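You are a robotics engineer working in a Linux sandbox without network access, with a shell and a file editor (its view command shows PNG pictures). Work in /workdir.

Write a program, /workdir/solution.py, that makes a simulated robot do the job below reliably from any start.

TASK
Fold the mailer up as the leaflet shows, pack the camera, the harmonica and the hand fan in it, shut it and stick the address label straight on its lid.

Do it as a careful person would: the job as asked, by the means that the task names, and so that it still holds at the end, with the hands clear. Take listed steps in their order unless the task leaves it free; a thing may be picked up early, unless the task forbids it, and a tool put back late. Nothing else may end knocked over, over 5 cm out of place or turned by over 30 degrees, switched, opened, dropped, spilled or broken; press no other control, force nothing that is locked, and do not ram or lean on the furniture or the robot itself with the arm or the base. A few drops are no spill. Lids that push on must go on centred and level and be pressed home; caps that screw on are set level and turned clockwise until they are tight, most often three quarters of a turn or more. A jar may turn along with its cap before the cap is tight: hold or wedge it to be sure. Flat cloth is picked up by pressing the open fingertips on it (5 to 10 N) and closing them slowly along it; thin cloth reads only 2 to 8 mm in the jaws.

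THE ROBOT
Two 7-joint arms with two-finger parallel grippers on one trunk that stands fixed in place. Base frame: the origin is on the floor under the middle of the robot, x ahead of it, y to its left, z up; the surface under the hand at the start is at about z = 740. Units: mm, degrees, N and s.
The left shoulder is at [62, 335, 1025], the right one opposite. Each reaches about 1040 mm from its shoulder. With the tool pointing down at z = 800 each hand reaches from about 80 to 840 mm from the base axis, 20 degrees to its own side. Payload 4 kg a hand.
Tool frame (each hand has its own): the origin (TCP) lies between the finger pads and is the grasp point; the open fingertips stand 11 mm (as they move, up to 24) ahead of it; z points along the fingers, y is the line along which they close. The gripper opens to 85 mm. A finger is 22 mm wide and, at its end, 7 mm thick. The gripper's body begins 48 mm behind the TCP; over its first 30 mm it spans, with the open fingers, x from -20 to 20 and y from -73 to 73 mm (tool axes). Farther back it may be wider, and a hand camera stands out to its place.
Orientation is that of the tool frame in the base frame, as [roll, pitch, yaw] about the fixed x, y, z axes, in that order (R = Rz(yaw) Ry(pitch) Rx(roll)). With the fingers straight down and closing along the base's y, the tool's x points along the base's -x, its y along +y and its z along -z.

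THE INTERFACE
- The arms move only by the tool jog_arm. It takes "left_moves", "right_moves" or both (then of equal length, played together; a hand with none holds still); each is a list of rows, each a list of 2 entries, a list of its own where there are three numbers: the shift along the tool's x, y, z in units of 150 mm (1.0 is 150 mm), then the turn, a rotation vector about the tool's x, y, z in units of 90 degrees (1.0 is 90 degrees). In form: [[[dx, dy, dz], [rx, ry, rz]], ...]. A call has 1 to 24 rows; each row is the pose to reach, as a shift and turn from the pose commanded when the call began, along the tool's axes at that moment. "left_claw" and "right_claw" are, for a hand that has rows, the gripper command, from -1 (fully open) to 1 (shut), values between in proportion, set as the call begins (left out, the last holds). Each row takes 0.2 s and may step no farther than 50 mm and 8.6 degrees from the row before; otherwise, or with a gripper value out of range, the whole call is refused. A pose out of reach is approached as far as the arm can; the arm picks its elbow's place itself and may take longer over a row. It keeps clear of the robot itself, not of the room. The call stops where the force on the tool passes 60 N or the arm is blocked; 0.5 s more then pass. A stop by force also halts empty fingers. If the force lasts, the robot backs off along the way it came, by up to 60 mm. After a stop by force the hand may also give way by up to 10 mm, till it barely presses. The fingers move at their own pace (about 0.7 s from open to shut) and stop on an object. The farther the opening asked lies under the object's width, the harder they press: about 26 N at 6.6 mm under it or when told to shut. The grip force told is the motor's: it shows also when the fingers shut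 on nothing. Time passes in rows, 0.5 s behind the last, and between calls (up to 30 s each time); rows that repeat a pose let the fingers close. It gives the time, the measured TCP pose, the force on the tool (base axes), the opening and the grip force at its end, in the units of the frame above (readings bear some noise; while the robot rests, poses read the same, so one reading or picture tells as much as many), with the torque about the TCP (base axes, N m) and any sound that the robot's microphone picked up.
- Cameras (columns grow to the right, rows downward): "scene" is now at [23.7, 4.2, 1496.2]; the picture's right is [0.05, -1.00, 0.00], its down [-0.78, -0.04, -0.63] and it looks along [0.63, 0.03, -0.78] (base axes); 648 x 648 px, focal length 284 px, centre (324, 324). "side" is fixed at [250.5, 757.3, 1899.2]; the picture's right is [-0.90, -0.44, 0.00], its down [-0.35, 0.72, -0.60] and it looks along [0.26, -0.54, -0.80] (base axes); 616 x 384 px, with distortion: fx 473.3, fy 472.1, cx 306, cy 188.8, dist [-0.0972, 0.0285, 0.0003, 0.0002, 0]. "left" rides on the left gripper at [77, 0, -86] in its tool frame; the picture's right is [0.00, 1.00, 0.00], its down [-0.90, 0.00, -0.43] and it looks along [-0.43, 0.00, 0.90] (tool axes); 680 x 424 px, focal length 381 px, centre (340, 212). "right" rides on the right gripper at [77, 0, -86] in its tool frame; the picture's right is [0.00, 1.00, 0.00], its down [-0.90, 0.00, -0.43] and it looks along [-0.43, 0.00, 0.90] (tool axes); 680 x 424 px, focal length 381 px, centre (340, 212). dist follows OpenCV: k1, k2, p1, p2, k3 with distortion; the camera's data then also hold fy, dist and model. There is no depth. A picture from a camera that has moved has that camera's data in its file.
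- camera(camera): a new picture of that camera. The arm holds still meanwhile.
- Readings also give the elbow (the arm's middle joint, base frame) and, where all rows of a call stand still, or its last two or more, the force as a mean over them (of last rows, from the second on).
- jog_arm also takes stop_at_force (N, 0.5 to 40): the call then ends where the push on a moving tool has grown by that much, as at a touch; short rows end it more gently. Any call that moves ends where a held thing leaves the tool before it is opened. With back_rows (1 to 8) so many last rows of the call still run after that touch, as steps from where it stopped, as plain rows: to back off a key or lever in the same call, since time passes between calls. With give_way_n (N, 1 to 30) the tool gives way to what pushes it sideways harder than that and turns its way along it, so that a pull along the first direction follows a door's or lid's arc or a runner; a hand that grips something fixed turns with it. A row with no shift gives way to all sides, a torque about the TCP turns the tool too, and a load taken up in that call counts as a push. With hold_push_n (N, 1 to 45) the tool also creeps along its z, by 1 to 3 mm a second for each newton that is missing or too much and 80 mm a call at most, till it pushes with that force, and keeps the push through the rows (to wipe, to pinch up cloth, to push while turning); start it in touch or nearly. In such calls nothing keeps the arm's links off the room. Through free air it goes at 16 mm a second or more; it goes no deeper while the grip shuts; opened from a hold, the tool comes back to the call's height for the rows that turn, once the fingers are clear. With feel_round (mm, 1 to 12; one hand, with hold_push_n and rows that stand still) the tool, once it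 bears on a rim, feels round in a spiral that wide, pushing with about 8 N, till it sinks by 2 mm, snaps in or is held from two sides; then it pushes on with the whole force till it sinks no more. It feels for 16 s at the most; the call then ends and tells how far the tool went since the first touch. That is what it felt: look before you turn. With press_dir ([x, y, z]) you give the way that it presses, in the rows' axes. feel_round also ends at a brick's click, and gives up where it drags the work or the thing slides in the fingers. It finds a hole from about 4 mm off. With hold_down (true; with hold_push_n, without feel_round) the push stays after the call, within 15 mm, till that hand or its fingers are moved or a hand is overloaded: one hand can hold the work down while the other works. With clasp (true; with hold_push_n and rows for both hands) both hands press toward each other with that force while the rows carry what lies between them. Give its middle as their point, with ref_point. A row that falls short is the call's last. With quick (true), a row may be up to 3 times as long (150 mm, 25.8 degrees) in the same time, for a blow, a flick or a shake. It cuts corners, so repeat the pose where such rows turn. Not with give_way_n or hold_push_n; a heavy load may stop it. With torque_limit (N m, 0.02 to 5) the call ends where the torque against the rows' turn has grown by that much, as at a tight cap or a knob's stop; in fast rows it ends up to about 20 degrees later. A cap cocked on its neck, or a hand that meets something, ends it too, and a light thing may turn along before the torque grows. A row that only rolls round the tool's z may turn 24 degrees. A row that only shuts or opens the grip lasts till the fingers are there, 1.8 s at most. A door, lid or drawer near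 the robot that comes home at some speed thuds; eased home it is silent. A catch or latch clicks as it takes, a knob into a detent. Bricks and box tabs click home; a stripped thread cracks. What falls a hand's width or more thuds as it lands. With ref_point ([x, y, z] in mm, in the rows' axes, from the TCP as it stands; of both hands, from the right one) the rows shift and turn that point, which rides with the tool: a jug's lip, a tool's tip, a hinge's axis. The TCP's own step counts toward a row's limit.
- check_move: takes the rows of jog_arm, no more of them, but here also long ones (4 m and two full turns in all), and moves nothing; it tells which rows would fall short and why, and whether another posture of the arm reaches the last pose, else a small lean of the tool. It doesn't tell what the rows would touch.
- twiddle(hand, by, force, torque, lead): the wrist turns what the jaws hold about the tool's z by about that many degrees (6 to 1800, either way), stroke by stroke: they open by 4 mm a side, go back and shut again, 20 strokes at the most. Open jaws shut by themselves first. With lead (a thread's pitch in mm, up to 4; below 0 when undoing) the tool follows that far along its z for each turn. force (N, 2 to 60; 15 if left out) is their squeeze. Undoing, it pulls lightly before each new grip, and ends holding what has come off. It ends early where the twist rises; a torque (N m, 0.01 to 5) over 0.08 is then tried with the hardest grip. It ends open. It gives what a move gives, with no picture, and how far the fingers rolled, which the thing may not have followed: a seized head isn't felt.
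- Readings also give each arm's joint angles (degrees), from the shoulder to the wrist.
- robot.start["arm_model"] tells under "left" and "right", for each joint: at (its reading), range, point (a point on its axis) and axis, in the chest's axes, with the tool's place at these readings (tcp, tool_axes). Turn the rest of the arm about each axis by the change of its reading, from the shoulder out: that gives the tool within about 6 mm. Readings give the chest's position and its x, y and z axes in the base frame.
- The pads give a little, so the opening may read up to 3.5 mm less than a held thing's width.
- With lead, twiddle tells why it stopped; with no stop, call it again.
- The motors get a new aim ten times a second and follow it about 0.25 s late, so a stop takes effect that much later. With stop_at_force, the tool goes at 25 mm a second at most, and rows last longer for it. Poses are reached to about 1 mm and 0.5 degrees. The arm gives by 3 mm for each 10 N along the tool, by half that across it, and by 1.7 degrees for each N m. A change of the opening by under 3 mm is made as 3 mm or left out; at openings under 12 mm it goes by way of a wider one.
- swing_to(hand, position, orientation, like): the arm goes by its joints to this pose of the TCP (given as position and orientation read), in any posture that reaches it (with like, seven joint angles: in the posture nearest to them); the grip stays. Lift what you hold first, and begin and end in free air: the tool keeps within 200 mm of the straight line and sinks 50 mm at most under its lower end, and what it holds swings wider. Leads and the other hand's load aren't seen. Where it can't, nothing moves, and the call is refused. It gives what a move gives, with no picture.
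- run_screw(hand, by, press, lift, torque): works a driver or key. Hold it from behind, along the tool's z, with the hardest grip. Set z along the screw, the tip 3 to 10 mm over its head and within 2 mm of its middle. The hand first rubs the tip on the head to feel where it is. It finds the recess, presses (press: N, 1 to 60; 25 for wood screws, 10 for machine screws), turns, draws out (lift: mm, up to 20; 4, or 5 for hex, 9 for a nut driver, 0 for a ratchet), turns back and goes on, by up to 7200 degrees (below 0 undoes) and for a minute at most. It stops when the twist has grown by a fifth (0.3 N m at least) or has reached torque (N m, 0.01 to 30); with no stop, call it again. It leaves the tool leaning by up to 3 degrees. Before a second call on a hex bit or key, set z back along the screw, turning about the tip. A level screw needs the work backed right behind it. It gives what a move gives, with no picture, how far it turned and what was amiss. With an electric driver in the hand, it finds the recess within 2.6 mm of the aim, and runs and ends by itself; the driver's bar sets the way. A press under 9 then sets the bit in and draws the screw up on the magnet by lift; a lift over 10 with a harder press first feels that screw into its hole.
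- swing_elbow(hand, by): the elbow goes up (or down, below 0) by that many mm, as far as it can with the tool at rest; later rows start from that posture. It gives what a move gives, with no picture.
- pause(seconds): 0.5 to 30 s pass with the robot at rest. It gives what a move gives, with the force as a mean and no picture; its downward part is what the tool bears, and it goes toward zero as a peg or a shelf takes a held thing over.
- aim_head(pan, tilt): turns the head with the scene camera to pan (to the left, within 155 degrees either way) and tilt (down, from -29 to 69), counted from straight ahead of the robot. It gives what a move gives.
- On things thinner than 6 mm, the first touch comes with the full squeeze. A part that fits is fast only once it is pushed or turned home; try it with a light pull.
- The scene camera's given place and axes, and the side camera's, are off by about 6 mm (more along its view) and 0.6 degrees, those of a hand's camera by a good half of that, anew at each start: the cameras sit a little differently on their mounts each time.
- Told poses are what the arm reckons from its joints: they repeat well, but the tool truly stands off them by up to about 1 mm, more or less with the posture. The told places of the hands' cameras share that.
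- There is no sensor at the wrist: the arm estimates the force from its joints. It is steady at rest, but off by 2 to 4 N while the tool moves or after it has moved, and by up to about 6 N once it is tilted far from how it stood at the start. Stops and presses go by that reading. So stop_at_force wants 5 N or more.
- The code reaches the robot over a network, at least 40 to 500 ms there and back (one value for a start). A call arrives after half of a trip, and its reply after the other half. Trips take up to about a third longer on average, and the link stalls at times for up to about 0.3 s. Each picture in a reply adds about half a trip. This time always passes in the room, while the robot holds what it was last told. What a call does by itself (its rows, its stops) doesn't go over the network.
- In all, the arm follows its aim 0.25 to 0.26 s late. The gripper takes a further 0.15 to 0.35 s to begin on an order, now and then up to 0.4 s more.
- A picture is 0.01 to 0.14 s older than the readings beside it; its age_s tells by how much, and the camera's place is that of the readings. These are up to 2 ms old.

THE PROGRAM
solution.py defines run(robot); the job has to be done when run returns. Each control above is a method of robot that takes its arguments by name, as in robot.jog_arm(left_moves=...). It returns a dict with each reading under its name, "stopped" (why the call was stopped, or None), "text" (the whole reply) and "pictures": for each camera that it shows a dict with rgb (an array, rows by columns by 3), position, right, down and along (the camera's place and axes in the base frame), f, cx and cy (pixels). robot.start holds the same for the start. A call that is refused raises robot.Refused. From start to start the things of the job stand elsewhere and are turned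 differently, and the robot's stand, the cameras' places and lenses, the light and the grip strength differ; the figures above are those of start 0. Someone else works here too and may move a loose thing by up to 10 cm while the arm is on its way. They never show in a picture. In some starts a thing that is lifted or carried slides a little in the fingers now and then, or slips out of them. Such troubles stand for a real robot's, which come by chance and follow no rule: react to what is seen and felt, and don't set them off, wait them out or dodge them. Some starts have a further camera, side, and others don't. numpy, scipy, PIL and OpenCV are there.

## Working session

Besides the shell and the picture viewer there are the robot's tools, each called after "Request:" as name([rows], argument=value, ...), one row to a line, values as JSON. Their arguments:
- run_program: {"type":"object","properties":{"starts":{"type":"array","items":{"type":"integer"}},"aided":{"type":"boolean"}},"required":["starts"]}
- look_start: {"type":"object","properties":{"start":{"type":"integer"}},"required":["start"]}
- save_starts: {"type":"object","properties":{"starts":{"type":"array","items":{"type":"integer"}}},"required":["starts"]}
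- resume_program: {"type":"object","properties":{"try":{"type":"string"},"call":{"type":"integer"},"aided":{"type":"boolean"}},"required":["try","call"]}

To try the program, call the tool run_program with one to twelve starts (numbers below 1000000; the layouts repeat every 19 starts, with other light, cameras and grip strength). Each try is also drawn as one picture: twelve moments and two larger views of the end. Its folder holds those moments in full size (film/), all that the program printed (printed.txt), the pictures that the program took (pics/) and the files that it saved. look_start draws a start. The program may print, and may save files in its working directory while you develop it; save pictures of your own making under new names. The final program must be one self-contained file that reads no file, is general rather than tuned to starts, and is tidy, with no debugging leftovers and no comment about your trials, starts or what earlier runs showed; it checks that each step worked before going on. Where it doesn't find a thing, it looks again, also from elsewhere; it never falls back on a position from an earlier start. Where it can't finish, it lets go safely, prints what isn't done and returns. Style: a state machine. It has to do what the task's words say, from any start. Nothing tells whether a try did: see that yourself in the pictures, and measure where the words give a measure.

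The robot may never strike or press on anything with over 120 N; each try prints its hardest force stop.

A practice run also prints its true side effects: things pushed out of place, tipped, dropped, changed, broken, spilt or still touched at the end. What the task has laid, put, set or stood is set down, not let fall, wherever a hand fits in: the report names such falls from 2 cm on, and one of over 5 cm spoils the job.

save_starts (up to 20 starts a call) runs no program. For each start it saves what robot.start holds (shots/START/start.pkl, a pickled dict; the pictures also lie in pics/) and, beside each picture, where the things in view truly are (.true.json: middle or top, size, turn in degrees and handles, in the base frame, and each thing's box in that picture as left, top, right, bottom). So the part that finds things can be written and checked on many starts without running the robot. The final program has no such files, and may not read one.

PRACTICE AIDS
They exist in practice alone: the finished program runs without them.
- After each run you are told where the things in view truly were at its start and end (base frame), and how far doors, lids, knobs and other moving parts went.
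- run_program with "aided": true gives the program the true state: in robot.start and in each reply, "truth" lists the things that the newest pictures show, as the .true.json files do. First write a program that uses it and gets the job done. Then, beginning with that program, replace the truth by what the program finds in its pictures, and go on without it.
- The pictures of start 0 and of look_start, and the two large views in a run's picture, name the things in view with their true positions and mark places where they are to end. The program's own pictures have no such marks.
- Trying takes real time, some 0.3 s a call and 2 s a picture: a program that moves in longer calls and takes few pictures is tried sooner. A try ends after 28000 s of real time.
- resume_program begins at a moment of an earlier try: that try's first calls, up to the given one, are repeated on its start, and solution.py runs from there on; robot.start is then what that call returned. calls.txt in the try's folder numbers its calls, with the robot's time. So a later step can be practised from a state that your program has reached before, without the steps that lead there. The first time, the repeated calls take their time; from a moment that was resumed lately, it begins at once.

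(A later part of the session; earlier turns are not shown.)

```bash
cd /workdir; sed -n 1,400p src/e_job.py
```

```text
# ---------------------------------------------------------------------------------------------------- the job

# Where each item goes in the box: u, v, the yaw of its length, and the items that it lies on.
PACKING = {"camera": (4, 24, 0, ()), "harmonica": (4, -33, 0, ()), "hand fan": (-8, 0, 90, ("camera", "harmonica"))}


def require(condition, complaint):
    if not condition:
        raise Trouble(complaint)


class Job:
    """What is known of the things, and the action of each state."""

    def __init__(self, robot):
        self.arms = Arms(robot)
        self.eyes = Eyes(self.arms)
        self.mailer = self.label = self.spot = self.bare = self.grasp = self.hold = None
        self.items = {}
        self.locked = {}
        self.holding = {}

    # ---- looking and holding

    def box(self, side=LEFT):
        return Frame.of(self.mailer, side)

    def park(self, *sides, height=150):
        """Takes hands to their places beside the mailer, from where their cameras see it."""
        arms = self.arms
        goals = {side: Frame(self.mailer["x"], self.mailer["y"], 0, side).pose((-25, 215, 300), 0, 40, 90) for side in sides}
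        away = {side: goal for side, goal in goals.items() if np.linalg.norm(goal[0] - arms.aim[side][0]) > 30}
        arms.travel(away, height, dict.fromkeys(away, 0))
        for side in filter(arms.wound_up, away):
            arms.travel({side: aside(side)}, 300)
            arms.swing(side, aside(side))
            arms.travel({side: goals[side]}, 300)

    def look(self, expected=None, hands=None):
        """Brings the mailer's place up to date, and the angles of creases that were worked since the last look."""
        expected = expected or {}
        hands = [side for side in HAND if side not in self.holding] if hands is None else hands
        self.park(*hands)
        views = [self.eyes.view(camera) for camera in ("scene", *(HAND[side] for side in hands))]
        self.mailer, _ = self.eyes.follow(views, {**self.mailer, **expected}, list(expected))
        self.mailer.update(self.locked)

    def pinch(self, side, what):
        width = self.arms.grip(side, 0)
        self.holding[side] = what
        require(1.5 < width < 5.5, f"the {what} is not in the fingers")

    def let_go(self, side, opening=45, distance=70):
        if self.holding.pop(side, None):
            self.arms.grip(side, opening)
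            self.arms.back_off(side, distance)

    def hold_front(self, side, lean=15):
        """Pinches the front wall upright with that hand, which keeps the mailer from sliding."""
        if self.holding.get(side) == "front wall":
            return
        if self.holding.get(-side) == "front wall":
            self.let_go(-side)
            self.look()
        box, v, angle = self.box(side), 55 - (lean - 15) * 0.3, self.mailer["front"]
        self.arms.travel({side: pinch_front(box, v, angle, -10, lean)}, 110, {side: 40})
        self.arms.go(side, pinch_front(box, v, angle, 27, lean), step=15)
        self.pinch(side, "front wall")
        self.arms.go(side, pinch_front(box, v, 90, 27, lean), step=12, swing=5)
        self.mailer["front"] = 90.0

    def press(self, side, u, v, yaw, lean, toward, depth=8, drag=(0, 0, 0)):
        """Holds the flat mailer down with the fingertips, and takes the sideways strain out of the arm."""
        arms, box = self.arms, self.box(side)
        above, near, down = (box.pose((u, v, z), yaw, lean, toward) for z in (40, 12, -depth))
        arms.travel({side: above}, 100, {side: 0})
        arms.go(side, near, down, step=6)
        strain = (arms.force(side) - box.way(drag)) * [1, 1, 0]
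        arms.go(side, (down[0] + 0.5 * strain, down[1]), step=4)
        self.holding[side] = "base"

    def release(self, side):
        self.holding.pop(side)
        self.arms.lift(side, 25, step=12)
        self.arms.back_off(side, 50)

    def slide(self, side, spot):
        """Slides the mailer by the pinched front wall."""
        arms, box, goal = self.arms, self.box(), Frame.of(spot)
        position, axes = arms.aim[side]
        held = goal.place(box.local(position)), goal.axes @ box.axes.T @ axes
        arms.go(side, raised(arms.aim[side], 3), raised(held, 3), held, step=12, swing=3)
        self.mailer.update(spot)

    # ---- getting ready

    def search(self, find, sides, last=None):
        """Looks over the table with the hands' cameras, first where a thing was last seen, till it is found."""
        for side in sides:
            places = [(x, side * y) for y in (330, 120, 520) for x in (540, 750, 400)]
            for x, y in ([(last["x"], last["y"])] if last else []) + places:
                self.arms.travel({side: watching(side, (x, y, 0), 20 * side, 440)}, 300, {side: 85})
                thing = find(self.table_view(side))
                if thing:
                    return thing
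            self.arms.travel({side: aside(side)}, 300)
        return None

    def table_view(self, side):
        """A view from that hand in which the mailer is not taken for an item."""
        view = self.eyes.view(HAND[side])
        if self.mailer:
            view.hide(self.eyes.silhouette(view, mailer_shape(self.mailer)))
        return view

    def survey(self):
        """Finds the mailer, calibrates the cameras on it, and finds the label and the items."""
        arms, eyes = self.arms, self.eyes
        for side in (RIGHT, LEFT):
            if arms.wound_up(side):
                arms.swing(side, aside(side))
            arms.travel({side: aside(side)}, 300)
        views = [eyes.view("scene")]
        mailer = eyes.find_blank(views[0]) or self.search(eyes.find_blank, HAND)
        require(mailer, "the mailer was not found")
        x, y, _ = Frame.of(mailer).place((60, 0, 0))
        for point, yaw, toward in (((60, 200, 320), 170, 130), ((-60, 200, 320), 10, 90)):
            goals = {side: Frame(min(x, 560), y, 0, side).pose(point, yaw, 35, toward) for side in HAND}
            arms.travel(goals, 300, dict.fromkeys(HAND, 0))
            views += [eyes.view(HAND[side]) for side in HAND]
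        self.mailer, found = eyes.calibrate(views, mailer)
        require(found > 0.4, "the views of the mailer do not agree")
        self.label = eyes.find_label(views[0]) or self.search(eyes.find_label, [LEFT])
        require(self.label, "the label was not found")
        self.search(self.spy_items, [RIGHT])
        parts = [item_shape(item)[0] for item in self.items.values()]
        self.bare = eyes.bare_table(views[0], parts + mailer_shape(self.mailer))

    def spy_items(self, view):
        """Notes the items that a view shows, and tells whether all are known."""
        found = {name: self.eyes.find_item(view, name) for name in ITEMS if name not in self.items}
        self.items.update({name: item for name, item in found.items() if item})
        return len(self.items) == len(ITEMS)

    def make_room(self):
        """Picks the spot to fold the mailer on, and sets aside the items that are in its way."""
        arms = self.arms
        self.spot = choose_spot(self.bare, self.mailer, self.label, self.items)
        for name in in_the_way(self.items, self.mailer, self.spot):
            self.pick(name)
            grasp = self.grasp
            x, y = free_place(self.bare, self.mailer, self.spot, self.items, name)
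            goal = grasp[0] + [x - self.items[name]["x"], y - self.items[name]["y"], 0], grasp[1]
            arms.go(RIGHT, raised(grasp, 35), raised(goal, 35), step=25, carrying=True)
            self.set_down(name, goal, 30)
            arms.lift(RIGHT, 100)
            self.items[name].update(x=x, y=y)

    # ---- folding the box

    def raise_front(self):
        """Scoops up the front wall, slides the mailer to its spot by it, and creases it."""
        arms, side = self.arms, RIGHT if self.mailer["yaw"] > 30 else LEFT
        if self.mailer["front"] > 55:
            self.hold_front(side, lean=0)
        else:
            self.gather_front(side)
        self.park(-side)
        self.slide(side, self.spot)
        self.look({"front": 90.0})
        require(apart(self.mailer, self.spot) < 25, "the mailer did not follow the hand")
        box, held = self.box(side), arms.aim[side]
        angles = [*range(97, 133, 7), *range(124, 67, -8)]
        arms.go(side, *(box.swung(held, (-64, 0, CARD / 2), (0, angle - 90, 0)) for angle in angles))
        self.mailer["front"] = 68.0

    def gather_front(self, side):
        """Gets a finger under the front wall and leads it up into the jaws, while the other hand holds the base."""
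        arms = self.arms
        for _ in range(3):
            box, toward = self.box(side), 90 - max(0, -side * self.mailer["yaw"])
            arms.travel({-side: box.mirrored(-side).pose((35, -20, 40), toward + 90, 42, toward),
                         side: under_front(box, 0, 73, 6.5, height=45)}, 120, {side: 38, -side: 0})
            seen = self.mailer["front"] < 10 and self.eyes.find_blank(self.eyes.view("scene"))
            if not seen or apart(seen, self.mailer) < 6:
                break
            self.mailer = seen
            self.look()
        self.press(-side, 35, -20, toward + 90, 42, toward, depth=9, drag=(4, 0, 0))
        angle = self.mailer["front"]
        if angle < 10:
            arms.go(side, *(under_front(box, 0, 73, 6.5, height=height) for height in (6, -4)), step=6)
            arms.go(side, under_front(box, 0, 60, 6.5, height=-4), *(under_front(box, a, 60, 6.5) for a in (0, 6)), step=3)
            scoop = ((14, 59, 7), (22, 58, 9), (30, 58, 11), (38, 58, 12), (46, 59, 12))
            arms.go(side, *(under_front(box, *key) for key in scoop), step=5)
            arms.go(side, under_front(box, 34, 70, 12), under_front(box, 26, 80, 12), step=15)
            angle = 17
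        arms.grip(side, 60)
        lead = [(angle - 2, 76, 12)] + [(a, np.interp(a, [25, 55], [61, 65]), np.interp(a, [30, 55], [12, 3]))
                                        for a in np.linspace(angle - 2, 55, 5)]
        arms.go(side, *(under_front(box, *key, 60, 15) for key in lead), pinch_front(box, 35, 90), step=6)
        self.pinch(side, "front wall")
        self.mailer["front"] = 90.0
        self.release(-side)
        arms.back_off(-side, 100)

    def raise_back(self):
        """Tips the mailer to get a finger under the lid, and bends the back wall up by the lid."""
        arms = self.arms
        angle = max(17, self.mailer["back"] - 8)
        if angle == 17:
            self.hold_front(LEFT, lean=0)
            box, held = self.box(), arms.aim[LEFT]
            tipped = [box.swung(held, (0, 247, 0), (-roll, 0, 0)) for roll in (5, 10, 14)]
            arms.go(LEFT, *tipped, step=15)
            arms.travel({RIGHT: backed(behind_lid(self.box(RIGHT), angle), 85)}, 120, {RIGHT: 0})
            arms.go(RIGHT, behind_lid(self.box(RIGHT), angle), step=20)
            arms.go(LEFT, *tipped[1::-1], held, step=12)
            self.let_go(LEFT, 40)
            self.press(LEFT, -10, 20, 0, 22, 140)
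            self.look({"back": 17.0}, hands=[])
            box = self.box(RIGHT)
            arms.go(RIGHT, *(behind_lid(box, a) for a in [*range(24, 105, 8), *range(98, 25, -8)]))
            self.release(LEFT)
            angle = 26
        else:
            self.let_go(LEFT)
            arms.travel({RIGHT: behind_lid(self.box(RIGHT), angle, 200)}, 120, {RIGHT: 0})
            arms.go(RIGHT, behind_lid(self.box(RIGHT), angle), step=20)
        self.press(LEFT, -5, 182, 25, 35, 90)
        self.look({"back": angle + 15}, hands=[])
        box = self.box(RIGHT)
        arms.go(RIGHT, *(behind_lid(box, a) for a in [*np.arange(angle + 6, 105, 8), *np.linspace(110, 142, 6)]))
        arms.wait(2.5)
        arms.go(RIGHT, *(behind_lid(box, a) for a in range(134, 49, -6)), behind_lid(box, 48, 200))
        self.release(LEFT)
        self.look({"back": 65.0, "front": 68.0})
        require(self.mailer["back"] > 55, "the back wall does not stay up")

    def set_front(self):
        """Bends the front wall far over, so that it springs back to upright."""
        arms = self.arms
        side = RIGHT if arm_span(RIGHT, behind_front(self.box(RIGHT), 50, 62)) > 252 else LEFT
        self.press(-side, 28, 0, 0, 40, 95)
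        self.look(hands=[])
        box = self.box(side)
        start = min(50, self.mailer["front"] - 15)
        arms.travel({side: box.pose((-90, 190, 130), 180, 10, 120)}, 130, {side: 0})
        arms.travel({side: behind_front(box, start, 62)}, 130)
        arms.go(side, *(behind_front(box, angle) for angle in [*np.arange(start + 12, 143, 8), *range(145, 175, 3)]))
        arms.wait(2)
        arms.go(side, *(behind_front(box, angle) for angle in range(166, 75, -6)), behind_front(box, 76, 110))
        self.release(-side)
        arms.travel({side: box.pose((-40, 260, 150), 120, 30, 90)}, 150)
        self.look({"front": 90.0, ("front_ear", LEFT): -40.0, ("front_ear", RIGHT): -40.0})
        require(self.mailer["front"] > 78, "the front wall does not stay up")

    def fold_ears(self, side):
        """Folds that side's two ears far over, so that they spring back to square."""
        arms = self.arms
        self.hold_front(-side)
        box, wall = self.box(side), self.mailer["back"]
        if self.mailer["back_ear", side] < 60:
            arms.travel({side: backed(behind_back_ear(box, wall, 0, 18), 45)}, 150, {side: 0})
            arms.go(side, behind_back_ear(box, wall, 0, 18), step=20)
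            arms.go(side, *(behind_back_ear(box, wall, angle) for angle in [*range(0, 151, 10), *range(138, 50, -12)]),
                    behind_back_ear(box, wall, 54, 25))
        if self.mailer["front_ear", side] < 60:
            arms.travel({side: behind_front_ear(box, -60)}, 100, {side: 0})
            arms.go(side, *(behind_front_ear(box, angle) for angle in range(-50, 171, 11)))
            arms.wait(2)
            arms.go(side, *(behind_front_ear(box, angle) for angle in range(160, 60, -10)))
            arms.lift(side, 70)
        self.look({("back_ear", side): 80.0, ("front_ear", side): 90.0})
        require(min(self.mailer["back_ear", side], self.mailer["front_ear", side]) > 60, "an ear does not stay in")

    def raise_side(self, side):
        """Tips the mailer to get a finger under that side's wall, and bends it up."""
        arms = self.arms
        self.hold_front(-side)
        box, held = self.box(side), arms.aim[-side]
        pivot = 247 if self.mailer["outer", -side] < 15 else 104
        roll = math.degrees(math.asin(118 / (pivot + 247)))
        end = (pivot + 247) * cos(roll) - pivot
        tipped = [box.swung(held, (0, -pivot, 0), (roll * share, 0, 0)) for share in (0.25, 0.5, 0.75, 1)]
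        arms.travel({side: box.pose((0, end + 50, 140), 90, 55, 90)}, 150, {side: 0})
        arms.go(-side, *tipped, step=15, swing=4)
        arms.go(side, box.pose((0, end + 22, 76), 90, 55, 90), box.pose((0, end - 22, 60), 90, 55, 90), step=20)
        arms.move({-side: [*tipped[2::-1], held], side: [behind_side(box, 35)]}, step=8, swing=3)
        arms.go(side, *(behind_side(box, angle) for angle in range(40, 91, 5)))
        arms.wait(1)
        arms.go(side, *(behind_side(box, angle) for angle in range(82, 33, -8)))
        arms.back_off(side, 60)
        self.look({("outer", side): 44.0})
        require(self.mailer["outer", side] > 36, "a side wall does not stay up")

    def hold_lid(self, side):
        """Pinches the lid and pulls the back wall upright by it, pressing the mailer on the table."""
        arms = self.arms
        self.hold_front(-side)
        box, wall = self.box(side), self.mailer["back"]
        resting = {"back": wall, "lid": self.mailer["lid"]}

        def held(angle, sink=0):
            return raised(pinch_lid(box, back=angle, lid=min(0, 82 - angle)), -sink)

        arms.travel({side: pinch_lid(box, -25, **resting)}, 200, {side: 60})
        arms.go(side, pinch_lid(box, **resting), step=15)
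        self.pinch(side, "lid")
        arms.go(side, *(held(angle) for angle in np.linspace(wall, 95, 7)))
        for sink in range(4, 13, 2):
            arms.go(side, held(95, sink))
            if arms.force(side)[2] > 18:
                break
        arms.go(side, held(101, sink), step=3)
        self.mailer.update(back=90.0, lid=-8.0)
        self.let_go(-side)

    def lock_side(self, side):
        """Rolls that side's inner wall in till its tabs click home; the first while the back wall is held upright."""
        arms = self.arms
        if self.mailer["inner", -side] < 70:
            if side in self.holding or self.holding.get(-side) != "lid":
                self.hold_lid(-side)
        else:
            self.hold_front(-side, lean=38)
            if self.holding.get(side) == "lid":
                arms.go(side, *(pinch_lid(self.box(side), back=90, lid=lid) for lid in (-20, -27, -34, -41, -34, -26, -20)))
                self.let_go(side, 60)
        self.look({"lid": -12.0, "back": 90.0})
        self.roll_in(side)
        self.look({("outer", side): 90.0, ("top", side): 90.0, ("inner", side): 90.0})
        require(min(self.mailer[panel, side] for panel in ("outer", "top", "inner")) > 70, "an inner wall is not locked")
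        self.locked.update({(panel, side): 90.0 for panel in ("outer", "top", "inner", "front_ear", "back_ear")})
        self.mailer.update(self.locked)

    def roll_in(self, side):
        arms, box = self.arms, self.box(side)

        def behind(bend):
            spot = outside("inner", -20, 179.2 + np.interp(bend, [0, 90], [49, 46]), outer=91, top=bend / 2, inner=bend / 2)
            lean, toward = np.interp(bend, [20, 60], [17, 8]), np.interp(bend, [20, 60], [115, 180])
            return box.pose(spot[0], 0, lean, toward, (0, -35.3, tip_reach(56)))

        def astride(opening, rock, depth):
            toward = 180 + math.degrees(math.atan2(rock, 8))
            return box.pose((-20, 105, 70), 0, math.hypot(8, rock), toward, (0, opening / 2, tip_reach(opening) - depth))

        start = behind_side(box, min(33, self.mailer["outer", side] - 9))
        arms.travel({side: backed(start, 50)}, 150, {side: 0})
        arms.go(side, start, step=25)
        arms.go(side, *(behind_side(box, angle) for angle in range(40, 91, 5)),
                *(behind_side(box, 90, yaw) for yaw in range(82, -1, -8)))
        arms.grip(side, 56)
        arms.go(side, *(behind(bend) for bend in range(30, 91, 10)), step=8)
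        for bend, outer in ((14, 112), (28, 107), (40, 105.5), (52, 105.5)):
            radius = np.interp(bend, [0, 90], [42, 33])
            v, z = 96.3 - radius * cos(bend) - 1.5 * sin(bend), 72.1 - radius * sin(bend) + 1.5 * cos(bend)
            opening = outer - v
            arms.go(side, box.pose((-20, v, z), 0, 8, 180, (0, -opening / 2, tip_reach(opening))), grip=opening, step=4)
            require(arms.force(side)[2] < 22, "an inner wall jams")
        arms.go(side, astride(39, 5, 40), grip=39, step=4, swing=3)
        arms.go(side, astride(28, 5, 38), grip=28, step=1)
        clicks = arms.clicks
        for opening in (18, 14, 14):
            arms.go(side, astride(opening, 5, 35), grip=opening, step=1)
            arms.go(side, astride(opening, 24, 26), step=1.5, swing=2)
            arms.go(side, astride(opening, opening - 11, 40), step=1, swing=1.3)
            if arms.clicks >= clicks + 2:
                break
        arms.grip(side, 40)
        arms.back_off(side, 70)

    def seat_walls(self):
        """Squares the box to the robot and presses the tops of both side walls home."""
        arms = self.arms
        self.hold_front(LEFT)
        self.slide(LEFT, closing_spot(self.spot, self.label))
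        self.let_go(LEFT)
        self.look()
        for side in HAND:
            above, near, down = (self.box(side).pose((0, 99, z), 0, 0, 90) for z in (120, 76, 61))
            arms.travel({side: above}, 120, {side: 0})
            arms.go(side, near, step=20)
            arms.go(side, down, step=4)
            arms.go(side, above)
            self.park(side)
        self.locked.update(front=90.0, back=90.0)
        self.look({"lid": -15.0})

    # ---- packing

    def pick(self, name):
        """Grips an item with the right hand, following it if it is moved."""
        arms, eyes = self.arms, self.eyes
        item = self.items.get(name)
        for _ in range(6):
            item = item or self.search(lambda view: eyes.find_item(view, name), [RIGHT], self.items.get(name))
            require(item, f"the {name} was not found")
            arms.travel({RIGHT: watching(RIGHT, (item["x"], item["y"], 0), gripping_yaw(item), 260)}, 110, {RIGHT: 85})
```

```bash
cd /workdir; sed -n 401,900p src/e_job.py
```

```text
            self.items[name], item = item, eyes.find_item(self.table_view(RIGHT), name, item)
            if item and apart(item, self.items[name], 180) < 15:
                self.items[name], self.grasp = item, gripping(item)
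                arms.go(RIGHT, raised(self.grasp, 65), raised(self.grasp, 40), grip=min(85, item["width"] + 38))
                if eyes.likeness(self.table_view(RIGHT), item) > 0.45:
                    break
        else:
            raise Trouble(f"the {name} does not stay where it was seen")
        require(not arms.go(RIGHT, self.grasp, step=10, stop_at_force=14), f"the fingers came down on the {name}")
        width = arms.grip(RIGHT, 0)
        item.update(min(ITEMS[name], key=lambda size: abs(size["width"] - width)), taper=item["taper"])
        if not self.has(name):
            arms.grip(RIGHT, 85)
            raise Trouble(f"the {name} is not in the fingers")
        self.holding[RIGHT] = name

    def has(self, name):
        """Whether the fingers stand as far apart as that item is wide, or the label thick."""
        if name == "label":
            return 0.15 < self.arms.opening(LEFT) < 1.5
        return abs(self.arms.opening(RIGHT) - self.items[name]["width"]) < 6

    def set_down(self, name, pose, margin):
        """Lowers an item till it bears, at about that pose, and opens the fingers by a margin."""
        arms = self.arms
        arms.go(RIGHT, raised(pose, 14), step=20, carrying=True)
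        arms.go(RIGHT, raised(pose, -6), step=4, carrying=True, stop_at_force=7)
        require(self.has(name), f"the {name} slipped from the fingers")
        require(arms.pose(RIGHT)[0][2] < pose[0][2] + 8, f"the {name} does not go all the way down")
        arms.grip(RIGHT, arms.opening(RIGHT) + margin)
        self.holding.pop(RIGHT, None)

    def pack(self, name):
        """Carries an item in over the right wall, in front of the lid's wing, and sets it down in its place."""
        self.pick(name)
        arms, box, reach = self.arms, self.box(RIGHT), tip_reach(self.items[name]["width"])
        (position, axes), (u, v, yaw, below) = self.grasp, PACKING[name]
        rest = CARD + max((self.items[other]["height"] for other in below), default=0)
        lean, clearance = math.degrees(math.atan2(axes[2, 0], -axes[2, 2])), position[2] + reach * axes[2, 2] - TABLE

        def at(u, v, z):
            return box.pose((u, -v, z + clearance), yaw, lean, yaw, (0, 0, reach))

        gate, above = at(u - 45, -250, 105), [at(u - 20, v, 105), at(u, v, 80)]
        arms.lift(RIGHT, 50, carrying=True)
        arms.travel({RIGHT: gate}, 80, carrying=True)
        arms.go(RIGHT, *above, carrying=True)
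        self.set_down(name, at(u, v, rest), 9)
        arms.go(RIGHT, *above[::-1], gate)
        self.look()

    # ---- shutting

    def hold_flap(self, side):
        """Pinches the tuck flap, stands the lid upright by it and presses the box on the table."""
        if self.holding.get(side) == "tuck flap":
            return
        arms = self.arms
        if -side in self.holding:
            self.let_go(-side, 60)
            self.park(-side, height=300)
            self.look({"lid": -8.0})
        box, lid, flap = self.box(side), self.mailer["lid"], self.mailer["flap"]
        arms.travel({side: pinch_flap(box, lid, flap, depth=-15)}, 300, {side: 70})
        arms.go(side, pinch_flap(box, lid, flap), step=15)
        self.pinch(side, "tuck flap")
        arms.go(side, *(pinch_flap(box, lid * share, flap * share) for share in np.linspace(1, 0, 4)))
        for _ in range(4):
            arms.lift(side, -2)
            if arms.force(side)[2] > 8:
                break
        self.mailer.update(lid=0.0, flap=0.0)

    def fold_wing(self, side):
        """Folds that side's wing far over, so that it springs back to square."""
        arms = self.arms
        self.hold_flap(-side)
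        box = self.box(side)

        def push(angle, gap=0):
            return box.touch(outside("wing", 208, 137, back=90, wing=angle), 25, 60, np.interp(angle, [40, 165], [85, 125]), gap)

        arms.travel({side: backed(push(0, 16), 45)}, 150, {side: 0})
        arms.go(side, push(0, 16), step=20)
        arms.go(side, *(push(angle) for angle in range(0, 171, 10)))
        arms.wait(2)
        arms.go(side, *(push(angle) for angle in range(160, 60, -10)))
        arms.back_off(side, 80)
        self.look({("wing", side): 95.0})
        require(self.mailer["wing", side] > 84, "a wing does not stay in")

    def fold_flap(self):
        side = next(iter(self.holding), RIGHT)
        self.hold_flap(side)
        box = self.box(side)
        self.arms.go(side, *(pinch_flap(box, -flap / 4, flap) for flap in [*range(0, 101, 10), *range(90, 45, -10)]))
        self.let_go(side, 40, distance=50)
        self.arms.go(side, *(pinch_flap(box, -flap / 4, flap, depth=-35) for flap in range(50, -1, -10)))
        self.park(side, height=300)
        self.look({"flap": 45.0, "lid": -10.0})
        require(self.mailer["flap"] > 25, "the tuck flap does not stay folded")

    def shut_lid(self):
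        """The open left hand spans flap and lid and leads them in, against a right finger behind the back wall."""
        arms, box, opening = self.arms, self.box(), 68
        near_tip = (0, opening / 2, tip_reach(opening))
        lid, flap = self.mailer["lid"], self.mailer["flap"]

        def stop(gap):
            return self.box(RIGHT).touch(outside("back", 112, 0, back=90), 90, 60, 62, gap)

        def span(lid, flap, radius=47, gap=0):
            spot, normal = outside("flap", 257.3 + radius, 0, back=90, lid=lid, flap=flap)
            spot = spot + gap * normal
            on_lid, lid_normal = outside("lid", 200, 0, back=90, lid=lid)
            clear = (lean for lean in range(40) if (spot + opening * np.array([cos(lean), 0, sin(lean)]) - on_lid) @ lid_normal > 0)
            return box.pose(spot, 90, next(clear, 0) if lid > 35 else 0, 180, near_tip)

        def on_top(z, u=-75):
            return box.pose((u, 0, z), 90, 0, 180, near_tip)

        arms.travel({RIGHT: backed(stop(25), 170)}, 120, {RIGHT: 0})
        arms.go(RIGHT, stop(25))
        arms.travel({LEFT: span(lid, flap, 40, 25)}, 290, {LEFT: opening})
        arms.go(LEFT, span(lid, flap, 40), step=10)
        arms.go(LEFT, *(span(*key) for key in np.linspace((lid, flap, 40), (25, 62, 45), 9)))
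        arms.go(RIGHT, stop(6), stop(-1), step=6)
        arms.go(LEFT, *(span(*key) for key in np.linspace((25, 62), (45, 95), 9)))
        arms.go(LEFT, *(span(*key) for key in np.linspace((45, 95), (52, 115), 6)))
        arms.go(LEFT, span(56, 114), span(60, 112), span(64, 110))
        arms.go(LEFT, span(68, 107, 39), span(72, 104, 31), span(76, 101, 23))
        arms.go(LEFT, on_top(88, -70), on_top(80), on_top(70), step=3)
        arms.move({LEFT: [on_top(90)], RIGHT: [stop(25)]}, step=4)
        arms.move({LEFT: [on_top(180)], RIGHT: [backed(stop(25), 150)]})
        self.look({"lid": 90.0, "flap": 90.0})
        require(self.mailer["lid"] > 79 and self.mailer["flap"] > 70, "the lid does not stay shut")
        self.mailer.update(lid=90.0, flap=90.0)

    # ---- labelling

    def peel_label(self):
        """Pinches a corner of the label's free edge, folds it up and peels the label off its feeder from there."""
        arms, eyes = self.arms, self.eyes
        if LEFT in self.holding:
            return
        for _ in range(4):
            arms.travel({LEFT: watching(LEFT, (self.label["x"], self.label["y"], FEEDER_TOP), 20, 250)}, 200, {LEFT: 85})
            seen = eyes.find_label(eyes.view("left")) or self.search(eyes.find_label, [LEFT], self.label)
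            require(seen, "the label was not found")
            moved, self.label = apart(seen, self.label), seen
            if moved < 15:
                break
        feeder = Frame.of(self.label)
        require(np.linalg.norm(feeder.origin - self.box().origin) > 160, "the label is not on its feeder")
        slant, steepest = peeling_angles(feeder)
        for depth in (19, 14, 9):
            along = LABEL[0] / 2 - depth + 11 * sin(slant)
            astride = pinch_tab(feeder, (-along - 1, 24, FEEDER_TOP + 1), 12, slant)
            arms.travel({LEFT: backed(astride, 55)}, 170 if depth == 19 else 0, {LEFT: 22})
            if not arms.go(LEFT, astride, step=12, stop_at_force=7):
                break
        else:
            raise Trouble("the fingers met the feeder")
        arms.grip(LEFT, 0)
        require(self.has("label"), "the label is not in the fingers")
        self.holding[LEFT], self.grasp, self.hold = "label", astride, {"along": along, "across": 24.0, "slant": slant}

        def at(middle, tab):
            point = (15 - 30 * cos(middle) - (along - 15) * cos(tab), 24, FEEDER_TOP + 30 * sin(middle) + (along - 15) * sin(tab))
            return pinch_tab(feeder, point, min(tab, steepest), slant)

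        arms.go(LEFT, *(at(0, tab) for tab in range(20, 91, 10)), carrying=True)
        arms.go(LEFT, *(at(middle, 90) for middle in (5, 10, 20, 35, 50, 65)), step=3, carrying=True)
        arms.go(LEFT, raised(at(65, 90), 65), step=3, carrying=True)

    def on_label(self, v, height):
        """The right fingertips over the far part of the label, leaning away from the left hand."""
        return self.box(RIGHT).pose((33, v, LID_TOP + height), 0, 30, 80)

    def lay_label(self):
        """Sees how the label hangs, lays its far half straight on the lid and holds that down."""
        arms, eyes, box = self.arms, self.eyes, self.box()
        arms.go(LEFT, pinch_tab(box, (10, 24, 200), 90, self.hold["slant"]), step=25, carrying=True)
        self.park(RIGHT)
        views, shape = [eyes.view("right"), eyes.view("scene")], held_label_shape(arms.pose(LEFT))
        hold, found = eyes.fit(views, "label", shape, self.hold, {"along": 5, "across": 5, "slant": 6})
        require(found > 0.3, "the label is not seen in the fingers")

        def leaning(slack, angle, slope):
            """The label leans on its far edge at an angle and sags by some slack, with the pinched part at a slope."""
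            chord = hold["along"] + LABEL[0] / 2 - slack
            point = (LABEL[0] / 2 - chord * cos(angle), hold["across"], LID_TOP + chord * sin(angle))
            return pinch_tab(box, point, slope, hold["slant"])

        keys = ((-2, 63, 56), (-1, 52, 60), (3, 44, 72), (9, 38, 82), (17, 30, 90))
        arms.go(LEFT, raised(leaning(0, 63, 56), 25), step=15, carrying=True)
        arms.go(LEFT, *(leaning(*key) for key in keys), step=3)
        arms.travel({RIGHT: self.on_label(12, 35)}, 150, {RIGHT: 0})
        arms.go(RIGHT, self.on_label(12, 14), self.on_label(12, -6), step=4)
        require(arms.force(RIGHT)[2] > 6, "the label is not held down")

    def press_label(self):
        """Lets the label go and presses it down all over."""
        arms = self.arms
        if self.holding.pop(LEFT, None):
            arms.grip(LEFT, 12)
            arms.back_off(LEFT, 60, step=6)
            self.park(LEFT, height=200)
            arms.lift(RIGHT, 35, step=10)
        self.see_stuck_label()
        label = Frame.of(self.label)
        arms.travel({RIGHT: label.pose((34, 0, LID_TOP + 30))}, 120, {RIGHT: 0})
        for u in (34, 12, -12, -34):
            depth = 6 + (34 - u) / 30
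            heights = (12, 2, -depth, -depth, -depth, 12)
            for row in ((0, 21, 42), (-21, -42)):
                arms.go(RIGHT, *(label.pose((u, v, LID_TOP + height)) for v in row for height in heights))
        arms.lift(RIGHT, 60)
        self.see_stuck_label()
        require(self.mailer["lid"] > 79, "the lid does not stay shut")
        require(abs(self.label["yaw"] - self.mailer["yaw"]) < 6, "the label is not straight")

    def see_stuck_label(self):
        self.look({"lid": 90.0})
        views = [self.eyes.view(camera) for camera in CAMERAS]
        place, spreads = {name: self.mailer[name] for name in ("x", "y", "yaw")}, {"x": 15, "y": 15, "yaw": 8}
        self.label, found = self.eyes.fit(views, "label", block_shape(*LABEL, LID_TOP, LID_TOP), place, spreads)
        require(found > 0.3, "the label is not flat on the lid")

    # ---- trouble

    def put_back(self, side, name):
        """Takes an item or the label back to where it was picked up."""
        self.arms.travel({side: raised(self.grasp, 35)}, 115 if name in ITEMS else 200, carrying=True)
        if name in ITEMS:
            self.set_down(name, self.grasp, 30)
        else:
            self.arms.go(side, raised(self.grasp, 5), step=10)

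    def recover(self, for_good):
        """Lets go, draws the hands clear and looks at the mailer anew. The label is kept for another try."""
        arms = self.arms
        arms.aim = {side: arms.pose(side) for side in HAND}
        for side in HAND:
            held = self.holding.pop(side, "base")
            if held in (*ITEMS, "label") and self.has(held):
                if held == "label" and not for_good:
                    self.holding[side] = held
                    arms.lift(side, 50, step=10)
                    continue
                self.put_back(side, held)
            if held != "base":
                arms.grip(side, min(85, arms.opening(side) + 30))
            arms.back_off(side, 70, step=20)
        if self.mailer:
            self.park(*(side for side in HAND if side not in self.holding), height=300)
            self.look({name: self.mailer[name] for name in FOLDS if name not in self.locked})


# Each state's action, what it is applied to, and the state that follows once its check is passed.
STATES = {
    "find the things": (Job.survey, (), "make room"),
    "make room": (Job.make_room, (), "raise the front wall"),
    "raise the front wall": (Job.raise_front, (), "raise the back wall"),
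    "raise the back wall": (Job.raise_back, (), "set the front wall upright"),
    "set the front wall upright": (Job.set_front, (), "fold the right ears in"),
    "fold the right ears in": (Job.fold_ears, (RIGHT,), "fold the left ears in"),
    "fold the left ears in": (Job.fold_ears, (LEFT,), "raise the left wall"),
    "raise the left wall": (Job.raise_side, (LEFT,), "raise the right wall"),
    "raise the right wall": (Job.raise_side, (RIGHT,), "lock the left wall"),
    "lock the left wall": (Job.lock_side, (LEFT,), "lock the right wall"),
    "lock the right wall": (Job.lock_side, (RIGHT,), "press the walls home"),
    "press the walls home": (Job.seat_walls, (), "pack the camera"),
    "pack the camera": (Job.pack, ("camera",), "pack the harmonica"),
    "pack the harmonica": (Job.pack, ("harmonica",), "pack the hand fan"),
    "pack the hand fan": (Job.pack, ("hand fan",), "fold the right wing"),
    "fold the right wing": (Job.fold_wing, (RIGHT,), "fold the left wing"),
    "fold the left wing": (Job.fold_wing, (LEFT,), "fold the tuck flap"),
    "fold the tuck flap": (Job.fold_flap, (), "shut the lid"),
    "shut the lid": (Job.shut_lid, (), "peel the label"),
    "peel the label": (Job.peel_label, (), "lay the label on"),
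    "lay the label on": (Job.lay_label, (), "press the label down"),
    "press the label down": (Job.press_label, (), None),
}
# The state to go back to after trouble, where that is not the same one.
FALLBACKS = {"lay the label on": "peel the label"}
TRIES = 4


def run(robot):
    job, state, failures = Job(robot), next(iter(STATES)), Counter()
    while state:
        action, arguments, following = STATES[state]
        try:
            action(job, *arguments)
            state = following
        except Trouble as trouble:
            failures[state] += 1
            for_good = failures[state] == TRIES
            for _ in range(2):
                with suppress(Trouble):
                    job.recover(for_good)
                    break
            if for_good:
                undone = list(STATES)[list(STATES).index(state):]
                print(f"Stopped because {trouble}. Not done: {', '.join(undone)}.")
                return
            state = FALLBACKS.get(state, state)
```

```bash
cd /workdir; ls runs | tail -30; cat dev/st.sh; cat dev/jt.py; cat dev/jt2.py; cat dev/b.py; ls dev
```

```text
073_start7
074_start16
075_start0
075_start11
075_start13
075_start3
075_start4
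075_start8
076_start8
077_start8
078_start8
079_start8
080_start8
081_start8
082_start8
083_start1
083_start13
083_start3
083_start4
083_start5
083_start6
084_start5
085_start12
085_start14
085_start15
085_start17
085_start2
085_start23
085_start7
085_start9
#!/bin/bash
# st.sh RUN "state prefix" count names [offset]
d=$(ls -d /workdir/runs/$1 /workdir/runs/$1* 2>/dev/null | sort | head -1); n=$(grep -a "^$2" $d/out.txt | head -1 | sed 's/.*#\([0-9]*\).*/\1/'); n=$((n+${5:-0}))
python3 /workdir/dev/lg.py $1 $((n+1)) $((n+$3)) "$4" | sed 's/address label/lab/; s/; the commanded.*//; s/ jog / /'
import sys,json,glob
d=sorted(glob.glob(f'/workdir/runs/{sys.argv[1]}*'))[0]; a,b=int(sys.argv[2]),int(sys.argv[3]); h=sys.argv[4]; last=None
for l in open(d+'/log.jsonl'):
    e=json.loads(l); q=e.get(h+'_joint angles')
    if q and a<=e['n']<=b and (last is None or max(abs(x-y) for x,y in zip(q,last))>2):
        print(e['n'],[round(x) for x in q],'elbow',[round(x) for x in e[h+'_elbow']],'tcp',[round(x) for x in e[h+'_position']]); last=q
"""per state: min j6, extremes of j5/j7/j3, posture at the end"""
import sys,json,glob,re,numpy as np
for r in sys.argv[1:]:
  for d in sorted(glob.glob(f'/workdir/runs/{r}*')):
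    S=[(int(m[2]),m[1]) for m in (re.match(r'(\S.*) #(\d+) t',l) for l in open(d+'/out.txt')) if m]+[(9999,'')]
    L=[json.loads(l) for l in open(d+'/log.jsonl')]; o=[]
    for (a,n),(b,_) in zip(S,S[1:]):
        for h,s in (('left',1),('right',-1)):
            Q=np.array([e[h+'_joint angles'] for e in L if a<e['n']<=b and h+'_joint angles' in e])
            if not len(Q): continue
            f=[]
            if Q[:,5].min()<8: f.append('j6min %d'%Q[:,5].min())
            for j,lim in ((0,165),(1,120),(2,165),(3,141),(4,160),(5,112),(6,170)):
                if np.abs(Q[:,j]).max()>lim: f.append('j%d=%d'%(j+1,Q[np.abs(Q[:,j]).argmax(),j]))
            if Q[-1,5]<0: f.append('END FLIPPED')
            if f: o.append('%s %s: %s'%(n.replace('the ',''),h[0].upper(),' '.join(f)))
    print(d.split('/')[-1],'|',' | '.join(o))
"""python3 dev/b.py [run state-prefix [nth]] [stop=state]  : dev build"""
import sys,glob,pickle,base64,zlib,os
a=[x for x in sys.argv[1:] if '=' not in x]; o=dict(x.split('=') for x in sys.argv[1:] if '=' in x)
src='\n'.join(open(f).read().rstrip('\n')+'\n\n' for f in sorted(glob.glob('/workdir/src/*.py'))).rstrip('\n')+'\n'
if a==['final']: open('/workdir/solution.py','w').write(src); sys.exit()
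extra=''
if a:
    d=sorted(glob.glob(f'/workdir/runs/{a[0]}*'))[0]
    C=[c for c in (pickle.load(open(f,'rb')) for f in sorted(glob.glob(d+'/ck_*.pkl'))) if c['state'].startswith(a[1])]
    c=C[int(a[2]) if len(a)>2 else 0]; print('resume',os.path.basename(d),'call',c['calls'],c['state'])
    extra+='RESUME=%r\n'%base64.b64encode(zlib.compress(pickle.dumps(c)))
extra+='TRIES=%s\n'%o.get('tries',4)
if o.get('tries')=='1': extra+='Job.recover=lambda s,f:None\n'
if 'stop' in o: extra+='STOP=%r\n'%o['stop']
if 'x' in o: extra+=open('/workdir/dev/'+o['x']+'.py').read()+'\n'
open('/workdir/solution.py','w').write(src+open('/workdir/dev/hooks.py').read()+'\n'+extra+open('/workdir/dev/hooks2.py').read())
b.py
b.sh
clear.py
dbg.py
dry.py
dry_all.py
e1.py
e2.py
e3.py
e4.py
e5.py
e6.py
e7.py
ed.py
edge0.py
ends.py
geo.py
hooks.py
hooks2.py
jt.py
jt2.py
kin.py
last.sh
lay.py
layouts.py
lg.py
lib0.py
mock.py
mont.py
motion.py
moved.py
off.py
r.py
r_full.py
r_pack.py
s1.py
s2.py
s3.py
side.py
st.sh
t_blank.py
t_cal.py
t_cam.py
t_grid.py
t_in.py
t_item.py
t_items.py
t_lab.py
t_plan.py
x.py
```

```bash
cd /workdir; ls runs/085_start17; cat runs/085_start17/out.txt | cut -c1-250 | head -60
```

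```text
calls.txt
ck_0000.pkl
ck_0015.pkl
ck_0026.pkl
ck_0058.pkl
ck_0073.pkl
ck_0087.pkl
film
film.png
log.jsonl
out.txt
pics
printed.txt
solution.py
find the things #0 t0
make room #15 t30
raise the front wall #26 t51
  TROUBLE #45 a hand could not reach its pose
raise the front wall #58 t111
  TROUBLE #61 the front wall is not in the fingers
raise the front wall #73 t134
  TROUBLE #76 the front wall is not in the fingers
raise the front wall #87 t152
  TROUBLE #90 the front wall is not in the fingers
Stopped because the front wall is not in the fingers. Not done: raise the front wall, raise the back wall, set the front wall upright, fold the right ears in, fold the left ears in, raise the left wall, raise the right wall, lock the left wall, lock 
```

```bash
cd /workdir; python3 dev/lg.py 085_start17 26 58 "" | cut -c1-260; python3 dev/jt.py 085_start17 0 58 left; echo; python3 dev/jt.py 085_start17 0 58 right
```

```text
26 jog R(152 -561 112) w84.0 f(1 0 -2) M(-1 0 1 -0) 
27 jog L(-119 35 48) w38.1 f(-0 -1 -0) R(34 19 41) w0.0 f(3 -2 -1) M(-1 0 1 -0) 
29 jog R(34 19 41) w0.0 f(3 -1 -3) M(-1 0 1 -0) 
30 jog R(35 21 5) w0.0 f(1 -4 16) M(-1 2 1 -0) 
31 jog R(35 21 5) w0.0 f(4 1 14) M(-1 2 1 -0) 
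32 jog L(-118 35 3) w38.1 f(-2 1 7) M(-1 2 1 -0) 
33 jog L(-113 35 5) w38.9 f(-8 2 -2) M(-0 2 1 -0) 
34 jog L(-96 36 45) w39.2 f(-10 1 1) M(3 2 1 -0) 
35 jog L(-118 35 40) w38.1 f(0 -0 -2) M(3 2 1 -0) 
36 jog L(-119 35 43) w59.9 f(0 0 -2) M(3 2 1 -0) 
37 jog L(-67 35 46) w60.3 f(-4 1 0) M(3 2 1 -0) 
38 jog L(-63 34 42) w3.0 f(2 -3 0) M(2 1 1 -0) 
39 jog L(-65 35 43) w3.0 f(-1 -2 2) R(32 17 17) w0.0 f(3 -1 -2) M(-1 3 2 -0) 
40 jog R(49 -11 54) w0.0 f(4 -2 -4) M(-1 3 2 -0) 
41 jog R(83 -70 128) w0.0 f(4 -1 -2) M(-1 3 2 -0) 
42 jog R(87 -180 279) w0.0 f(1 -1 -2) M(-1 3 2 -0)  right hand out of reach, approached as far as the arm can: row 22 (row 22: joint 1, 7 at its end (1 is at the shoulder); short by 9.0 mm and 8.0 degrees)
43 jog L(-65 35 43) w3.0 f(-2 -1 4) R(86 -180 281) w0.0 f(3 -2 -3) M(-1 3 1 -0)  right hand out of reach, approached as far as the arm can: row 1 (row 1: joint 1, 7 at its end (1 is at the shoulder); short by 8.0 mm and 7.0 degrees)
44 jog R(86 -180 283) w0.0 f(2 -1 -4) M(-1 3 2 -0)  right hand out of reach, approached as far as the arm can: row 1 (row 1: joint 1, 7 at its end (1 is at the shoulder); short by 8.0 mm and 7.0 degrees)
45 jog R(86 -180 284) w0.0 f(2 0 -4) M(-1 3 2 -0)  right hand out of reach, approached as far as the arm can: row 1 (row 1: joint 1, 7 at its end (1 is at the shoulder); short by 8.0 mm and 7.0 degrees)
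46 jog L(-65 35 43) w33.3 f(-2 -2 -1) M(12 3 5 -0) 
47 jog L(-64 35 113) w32.9 f(1 1 -0) M(12 1 2 -0) 
48 jog R(109 -218 339) w0.0 f(3 -1 -1) M(12 1 2 -0) 
49 jog L(-64 35 193) w0.0 f(0 -1 0) R(107 -216 338) w0.0 f(3 -1 -2) M(12 1 2 -0)  right hand out of reach, approached as far as the arm can: row 2 (row 2: joint 1, 7 at its end (1 is at the shoulder); short by 14.0 mm and 7.0 degrees)
50 jog L(-71 51 204) w0.0 f(-1 1 -1) R(107 -214 338) w0.0 f(0 -3 -3) M(12 1 2 -0)  right hand out of reach, approached as far as the arm can: row 1 (row 1: joint 1, 7 at its end (1 is at the shoulder); short by 15.0 mm and 7.0 degrees)
51 jog L(-77 67 216) w0.0 f(-0 -1 -1) R(107 -213 337) w0.0 f(1 -1 -3) M(12 1 2 -0)  right hand out of reach, approached as far as the arm can: row 1 (row 1: joint 1, 7 at its end (1 is at the shoulder); short by 15.0 mm and 7.0 degrees)
52 jog L(-84 80 227) w0.0 f(-0 0 -1) R(106 -213 337) w0.0 f(3 0 -3) M(12 1 2 -0)  right hand out of reach, approached as far as the arm can: row 1 (row 1: joint 1, 7 at its end (1 is at the shoulder); short by 14.0 mm and 7.0 degrees)
53 jog L(-97 93 295) w0.0 f(1 -1 0) R(106 -213 337) w0.0 f(1 -0 -4) M(12 1 2 -0) 
54 jog R(128 -250 392) w0.0 f(4 0 -2) M(12 1 2 -0) 
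55 jog L(-102 105 296) w0.0 f(2 -1 0) R(127 -247 390) w0.0 f(2 -2 -3) M(12 1 2 -0)  right hand out of reach, approached as far as the arm can: row 2 (row 2: joint 1, 7 at its end (1 is at the shoulder); short by 34.0 mm and 7.0 degrees)
56 jog L(-107 118 297) w0.0 f(0 -1 0) R(126 -245 388) w0.0 f(3 -1 -2) M(12 1 2 -0)  right hand out of reach, approached as far as the arm can: row 1 (row 1: joint 1, 7 at its end (1 is at the shoulder); short by 34.0 mm and 6.0 degrees)
57 jog L(-113 132 298) w0.0 f(1 -1 1) R(125 -243 386) w0.0 f(1 -0 -2) M(12 1 2 -0)  right hand out of reach, approached as far as the arm can: row 1 (row 1: joint 1, 7 at its end (1 is at the shoulder); short by 33.0 mm and 6.0 degrees)
58 jog L(-118 144 298) w0.0 f(1 3 0) R(123 -240 385) w0.0 f(3 -2 -3) M(12 1 2 -0)  right hand out of reach, approached as far as the arm can: row 1 (row 1: joint 1, 7 at its end (1 is at the shoulder); short by 32.0 mm and 6.0 degrees)
1 [-16, 37, -63, 79, 33, 83, 134] elbow [296, 409, 1364] tcp [512, 182, 1019]
2 [-64, 26, -67, 86, 24, 84, 152] elbow [129, 494, 1406] tcp [440, 470, 1064]
4 [-35, 24, -37, 86, -17, 54, 20] elbow [194, 431, 1411] tcp [612, 270, 1079]
7 [-56, 45, -83, 82, 12, 77, 150] elbow [213, 580, 1327] tcp [501, 274, 1080]
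27 [1, 35, -24, 114, 25, 29, 79] elbow [299, 332, 1371] tcp [468, 189, 810]
32 [5, 40, -19, 115, 29, 22, 75] elbow [329, 313, 1348] tcp [468, 189, 765]
33 [4, 41, -20, 113, 28, 25, 76] elbow [332, 315, 1346] tcp [473, 186, 768]
34 [2, 35, -22, 114, 28, 24, 77] elbow [302, 327, 1369] tcp [486, 178, 808]
35 [2, 34, -20, 120, 29, 18, 75] elbow [291, 327, 1376] tcp [466, 190, 802]
37 [5, 44, -25, 96, 24, 46, 80] elbow [348, 313, 1332] tcp [514, 161, 805]
47 [3, 37, -28, 92, 20, 56, 83] elbow [313, 325, 1361] tcp [517, 160, 877]
49 [1, 32, -31, 85, 17, 68, 86] elbow [280, 331, 1383] tcp [517, 160, 957]
50 [-6, 29, -34, 88, 15, 64, 96] elbow [260, 357, 1394] tcp [518, 178, 968]
51 [-16, 28, -42, 90, 14, 62, 106] elbow [247, 391, 1397] tcp [520, 197, 980]
52 [-27, 29, -50, 92, 13, 60, 116] elbow [235, 427, 1395] tcp [520, 214, 991]
53 [-31, 25, -53, 84, 9, 71, 120] elbow [205, 426, 1408] tcp [515, 232, 1058]
55 [-37, 27, -56, 84, 7, 72, 129] elbow [205, 448, 1402] tcp [518, 246, 1059]
56 [-43, 29, -60, 84, 5, 71, 140] elbow [201, 473, 1395] tcp [520, 262, 1059]
57 [-48, 33, -63, 84, 4, 71, 150] elbow [201, 503, 1381] tcp [522, 278, 1059]
58 [-52, 38, -66, 82, 3, 73, 159] elbow [207, 534, 1362] tcp [524, 294, 1059]

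1 [-55, 19, -48, 87, 14, 80, 162] elbow [130, -444, 1424] tcp [440, -470, 1064]
4 [-13, 21, -26, 87, -17, 48, 9] elbow [205, -369, 1418] tcp [610, -151, 1079]
7 [-42, 37, -74, 86, 4, 67, 146] elbow [239, -503, 1364] tcp [500, -154, 1080]
10 [-42, 20, -64, 94, 18, 78, 135] elbow [156, -427, 1423] tcp [434, -292, 1050]
12 [-13, 47, -50, 46, 34, 97, 139] elbow [355, -407, 1315] tcp [644, -292, 1049]
14 [-61, -16, -52, 113, -13, 78, 173] elbow [-6, -226, 1427] tcp [294, -291, 1050]
16 [-106, -47, -97, 112, -50, 70, 97] elbow [131, -28, 1309] tcp [395, -159, 888]
18 [-113, -52, -106, 122, -62, 59, 112] elbow [180, -16, 1278] tcp [382, -191, 803]
20 [-116, -56, -111, 123, -69, 56, 116] elbow [203, -6, 1253] tcp [383, -191, 764]
22 [-160, -52, -110, 119, -61, 57, 154] elbow [369, -204, 1282] tcp [400, -465, 798]
23 [-162, -54, -112, 120, -64, 55, 156] elbow [380, -208, 1270] tcp [400, -464, 778]
24 [-162, -55, -114, 121, -67, 54, 158] elbow [388, -211, 1260] tcp [400, -464, 764]
26 [-155, -45, -102, 116, -51, 64, 147] elbow [330, -192, 1317] tcp [399, -463, 864]
27 [-135, -68, -126, 78, -98, 82, 31] elbow [329, -43, 1174] tcp [593, 80, 799]
30 [-136, -72, -127, 78, -101, 80, 35] elbow [339, -41, 1151] tcp [594, 80, 763]
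40 [-137, -66, -125, 81, -96, 84, 35] elbow [334, -56, 1189] tcp [591, 46, 812]
41 [-141, -59, -120, 84, -89, 92, 36] elbow [335, -91, 1236] tcp [590, -22, 886]
42 [-175, -27, -171, 87, -46, 76, 175] elbow [248, -296, 1400] tcp [537, -118, 1038]
48 [-176, -25, -165, 78, -44, 88, 175] elbow [236, -301, 1406] tcp [537, -161, 1098]
54 [-176, -25, -157, 68, -46, 100, 175] elbow [239, -301, 1405] tcp [537, -199, 1151]
```

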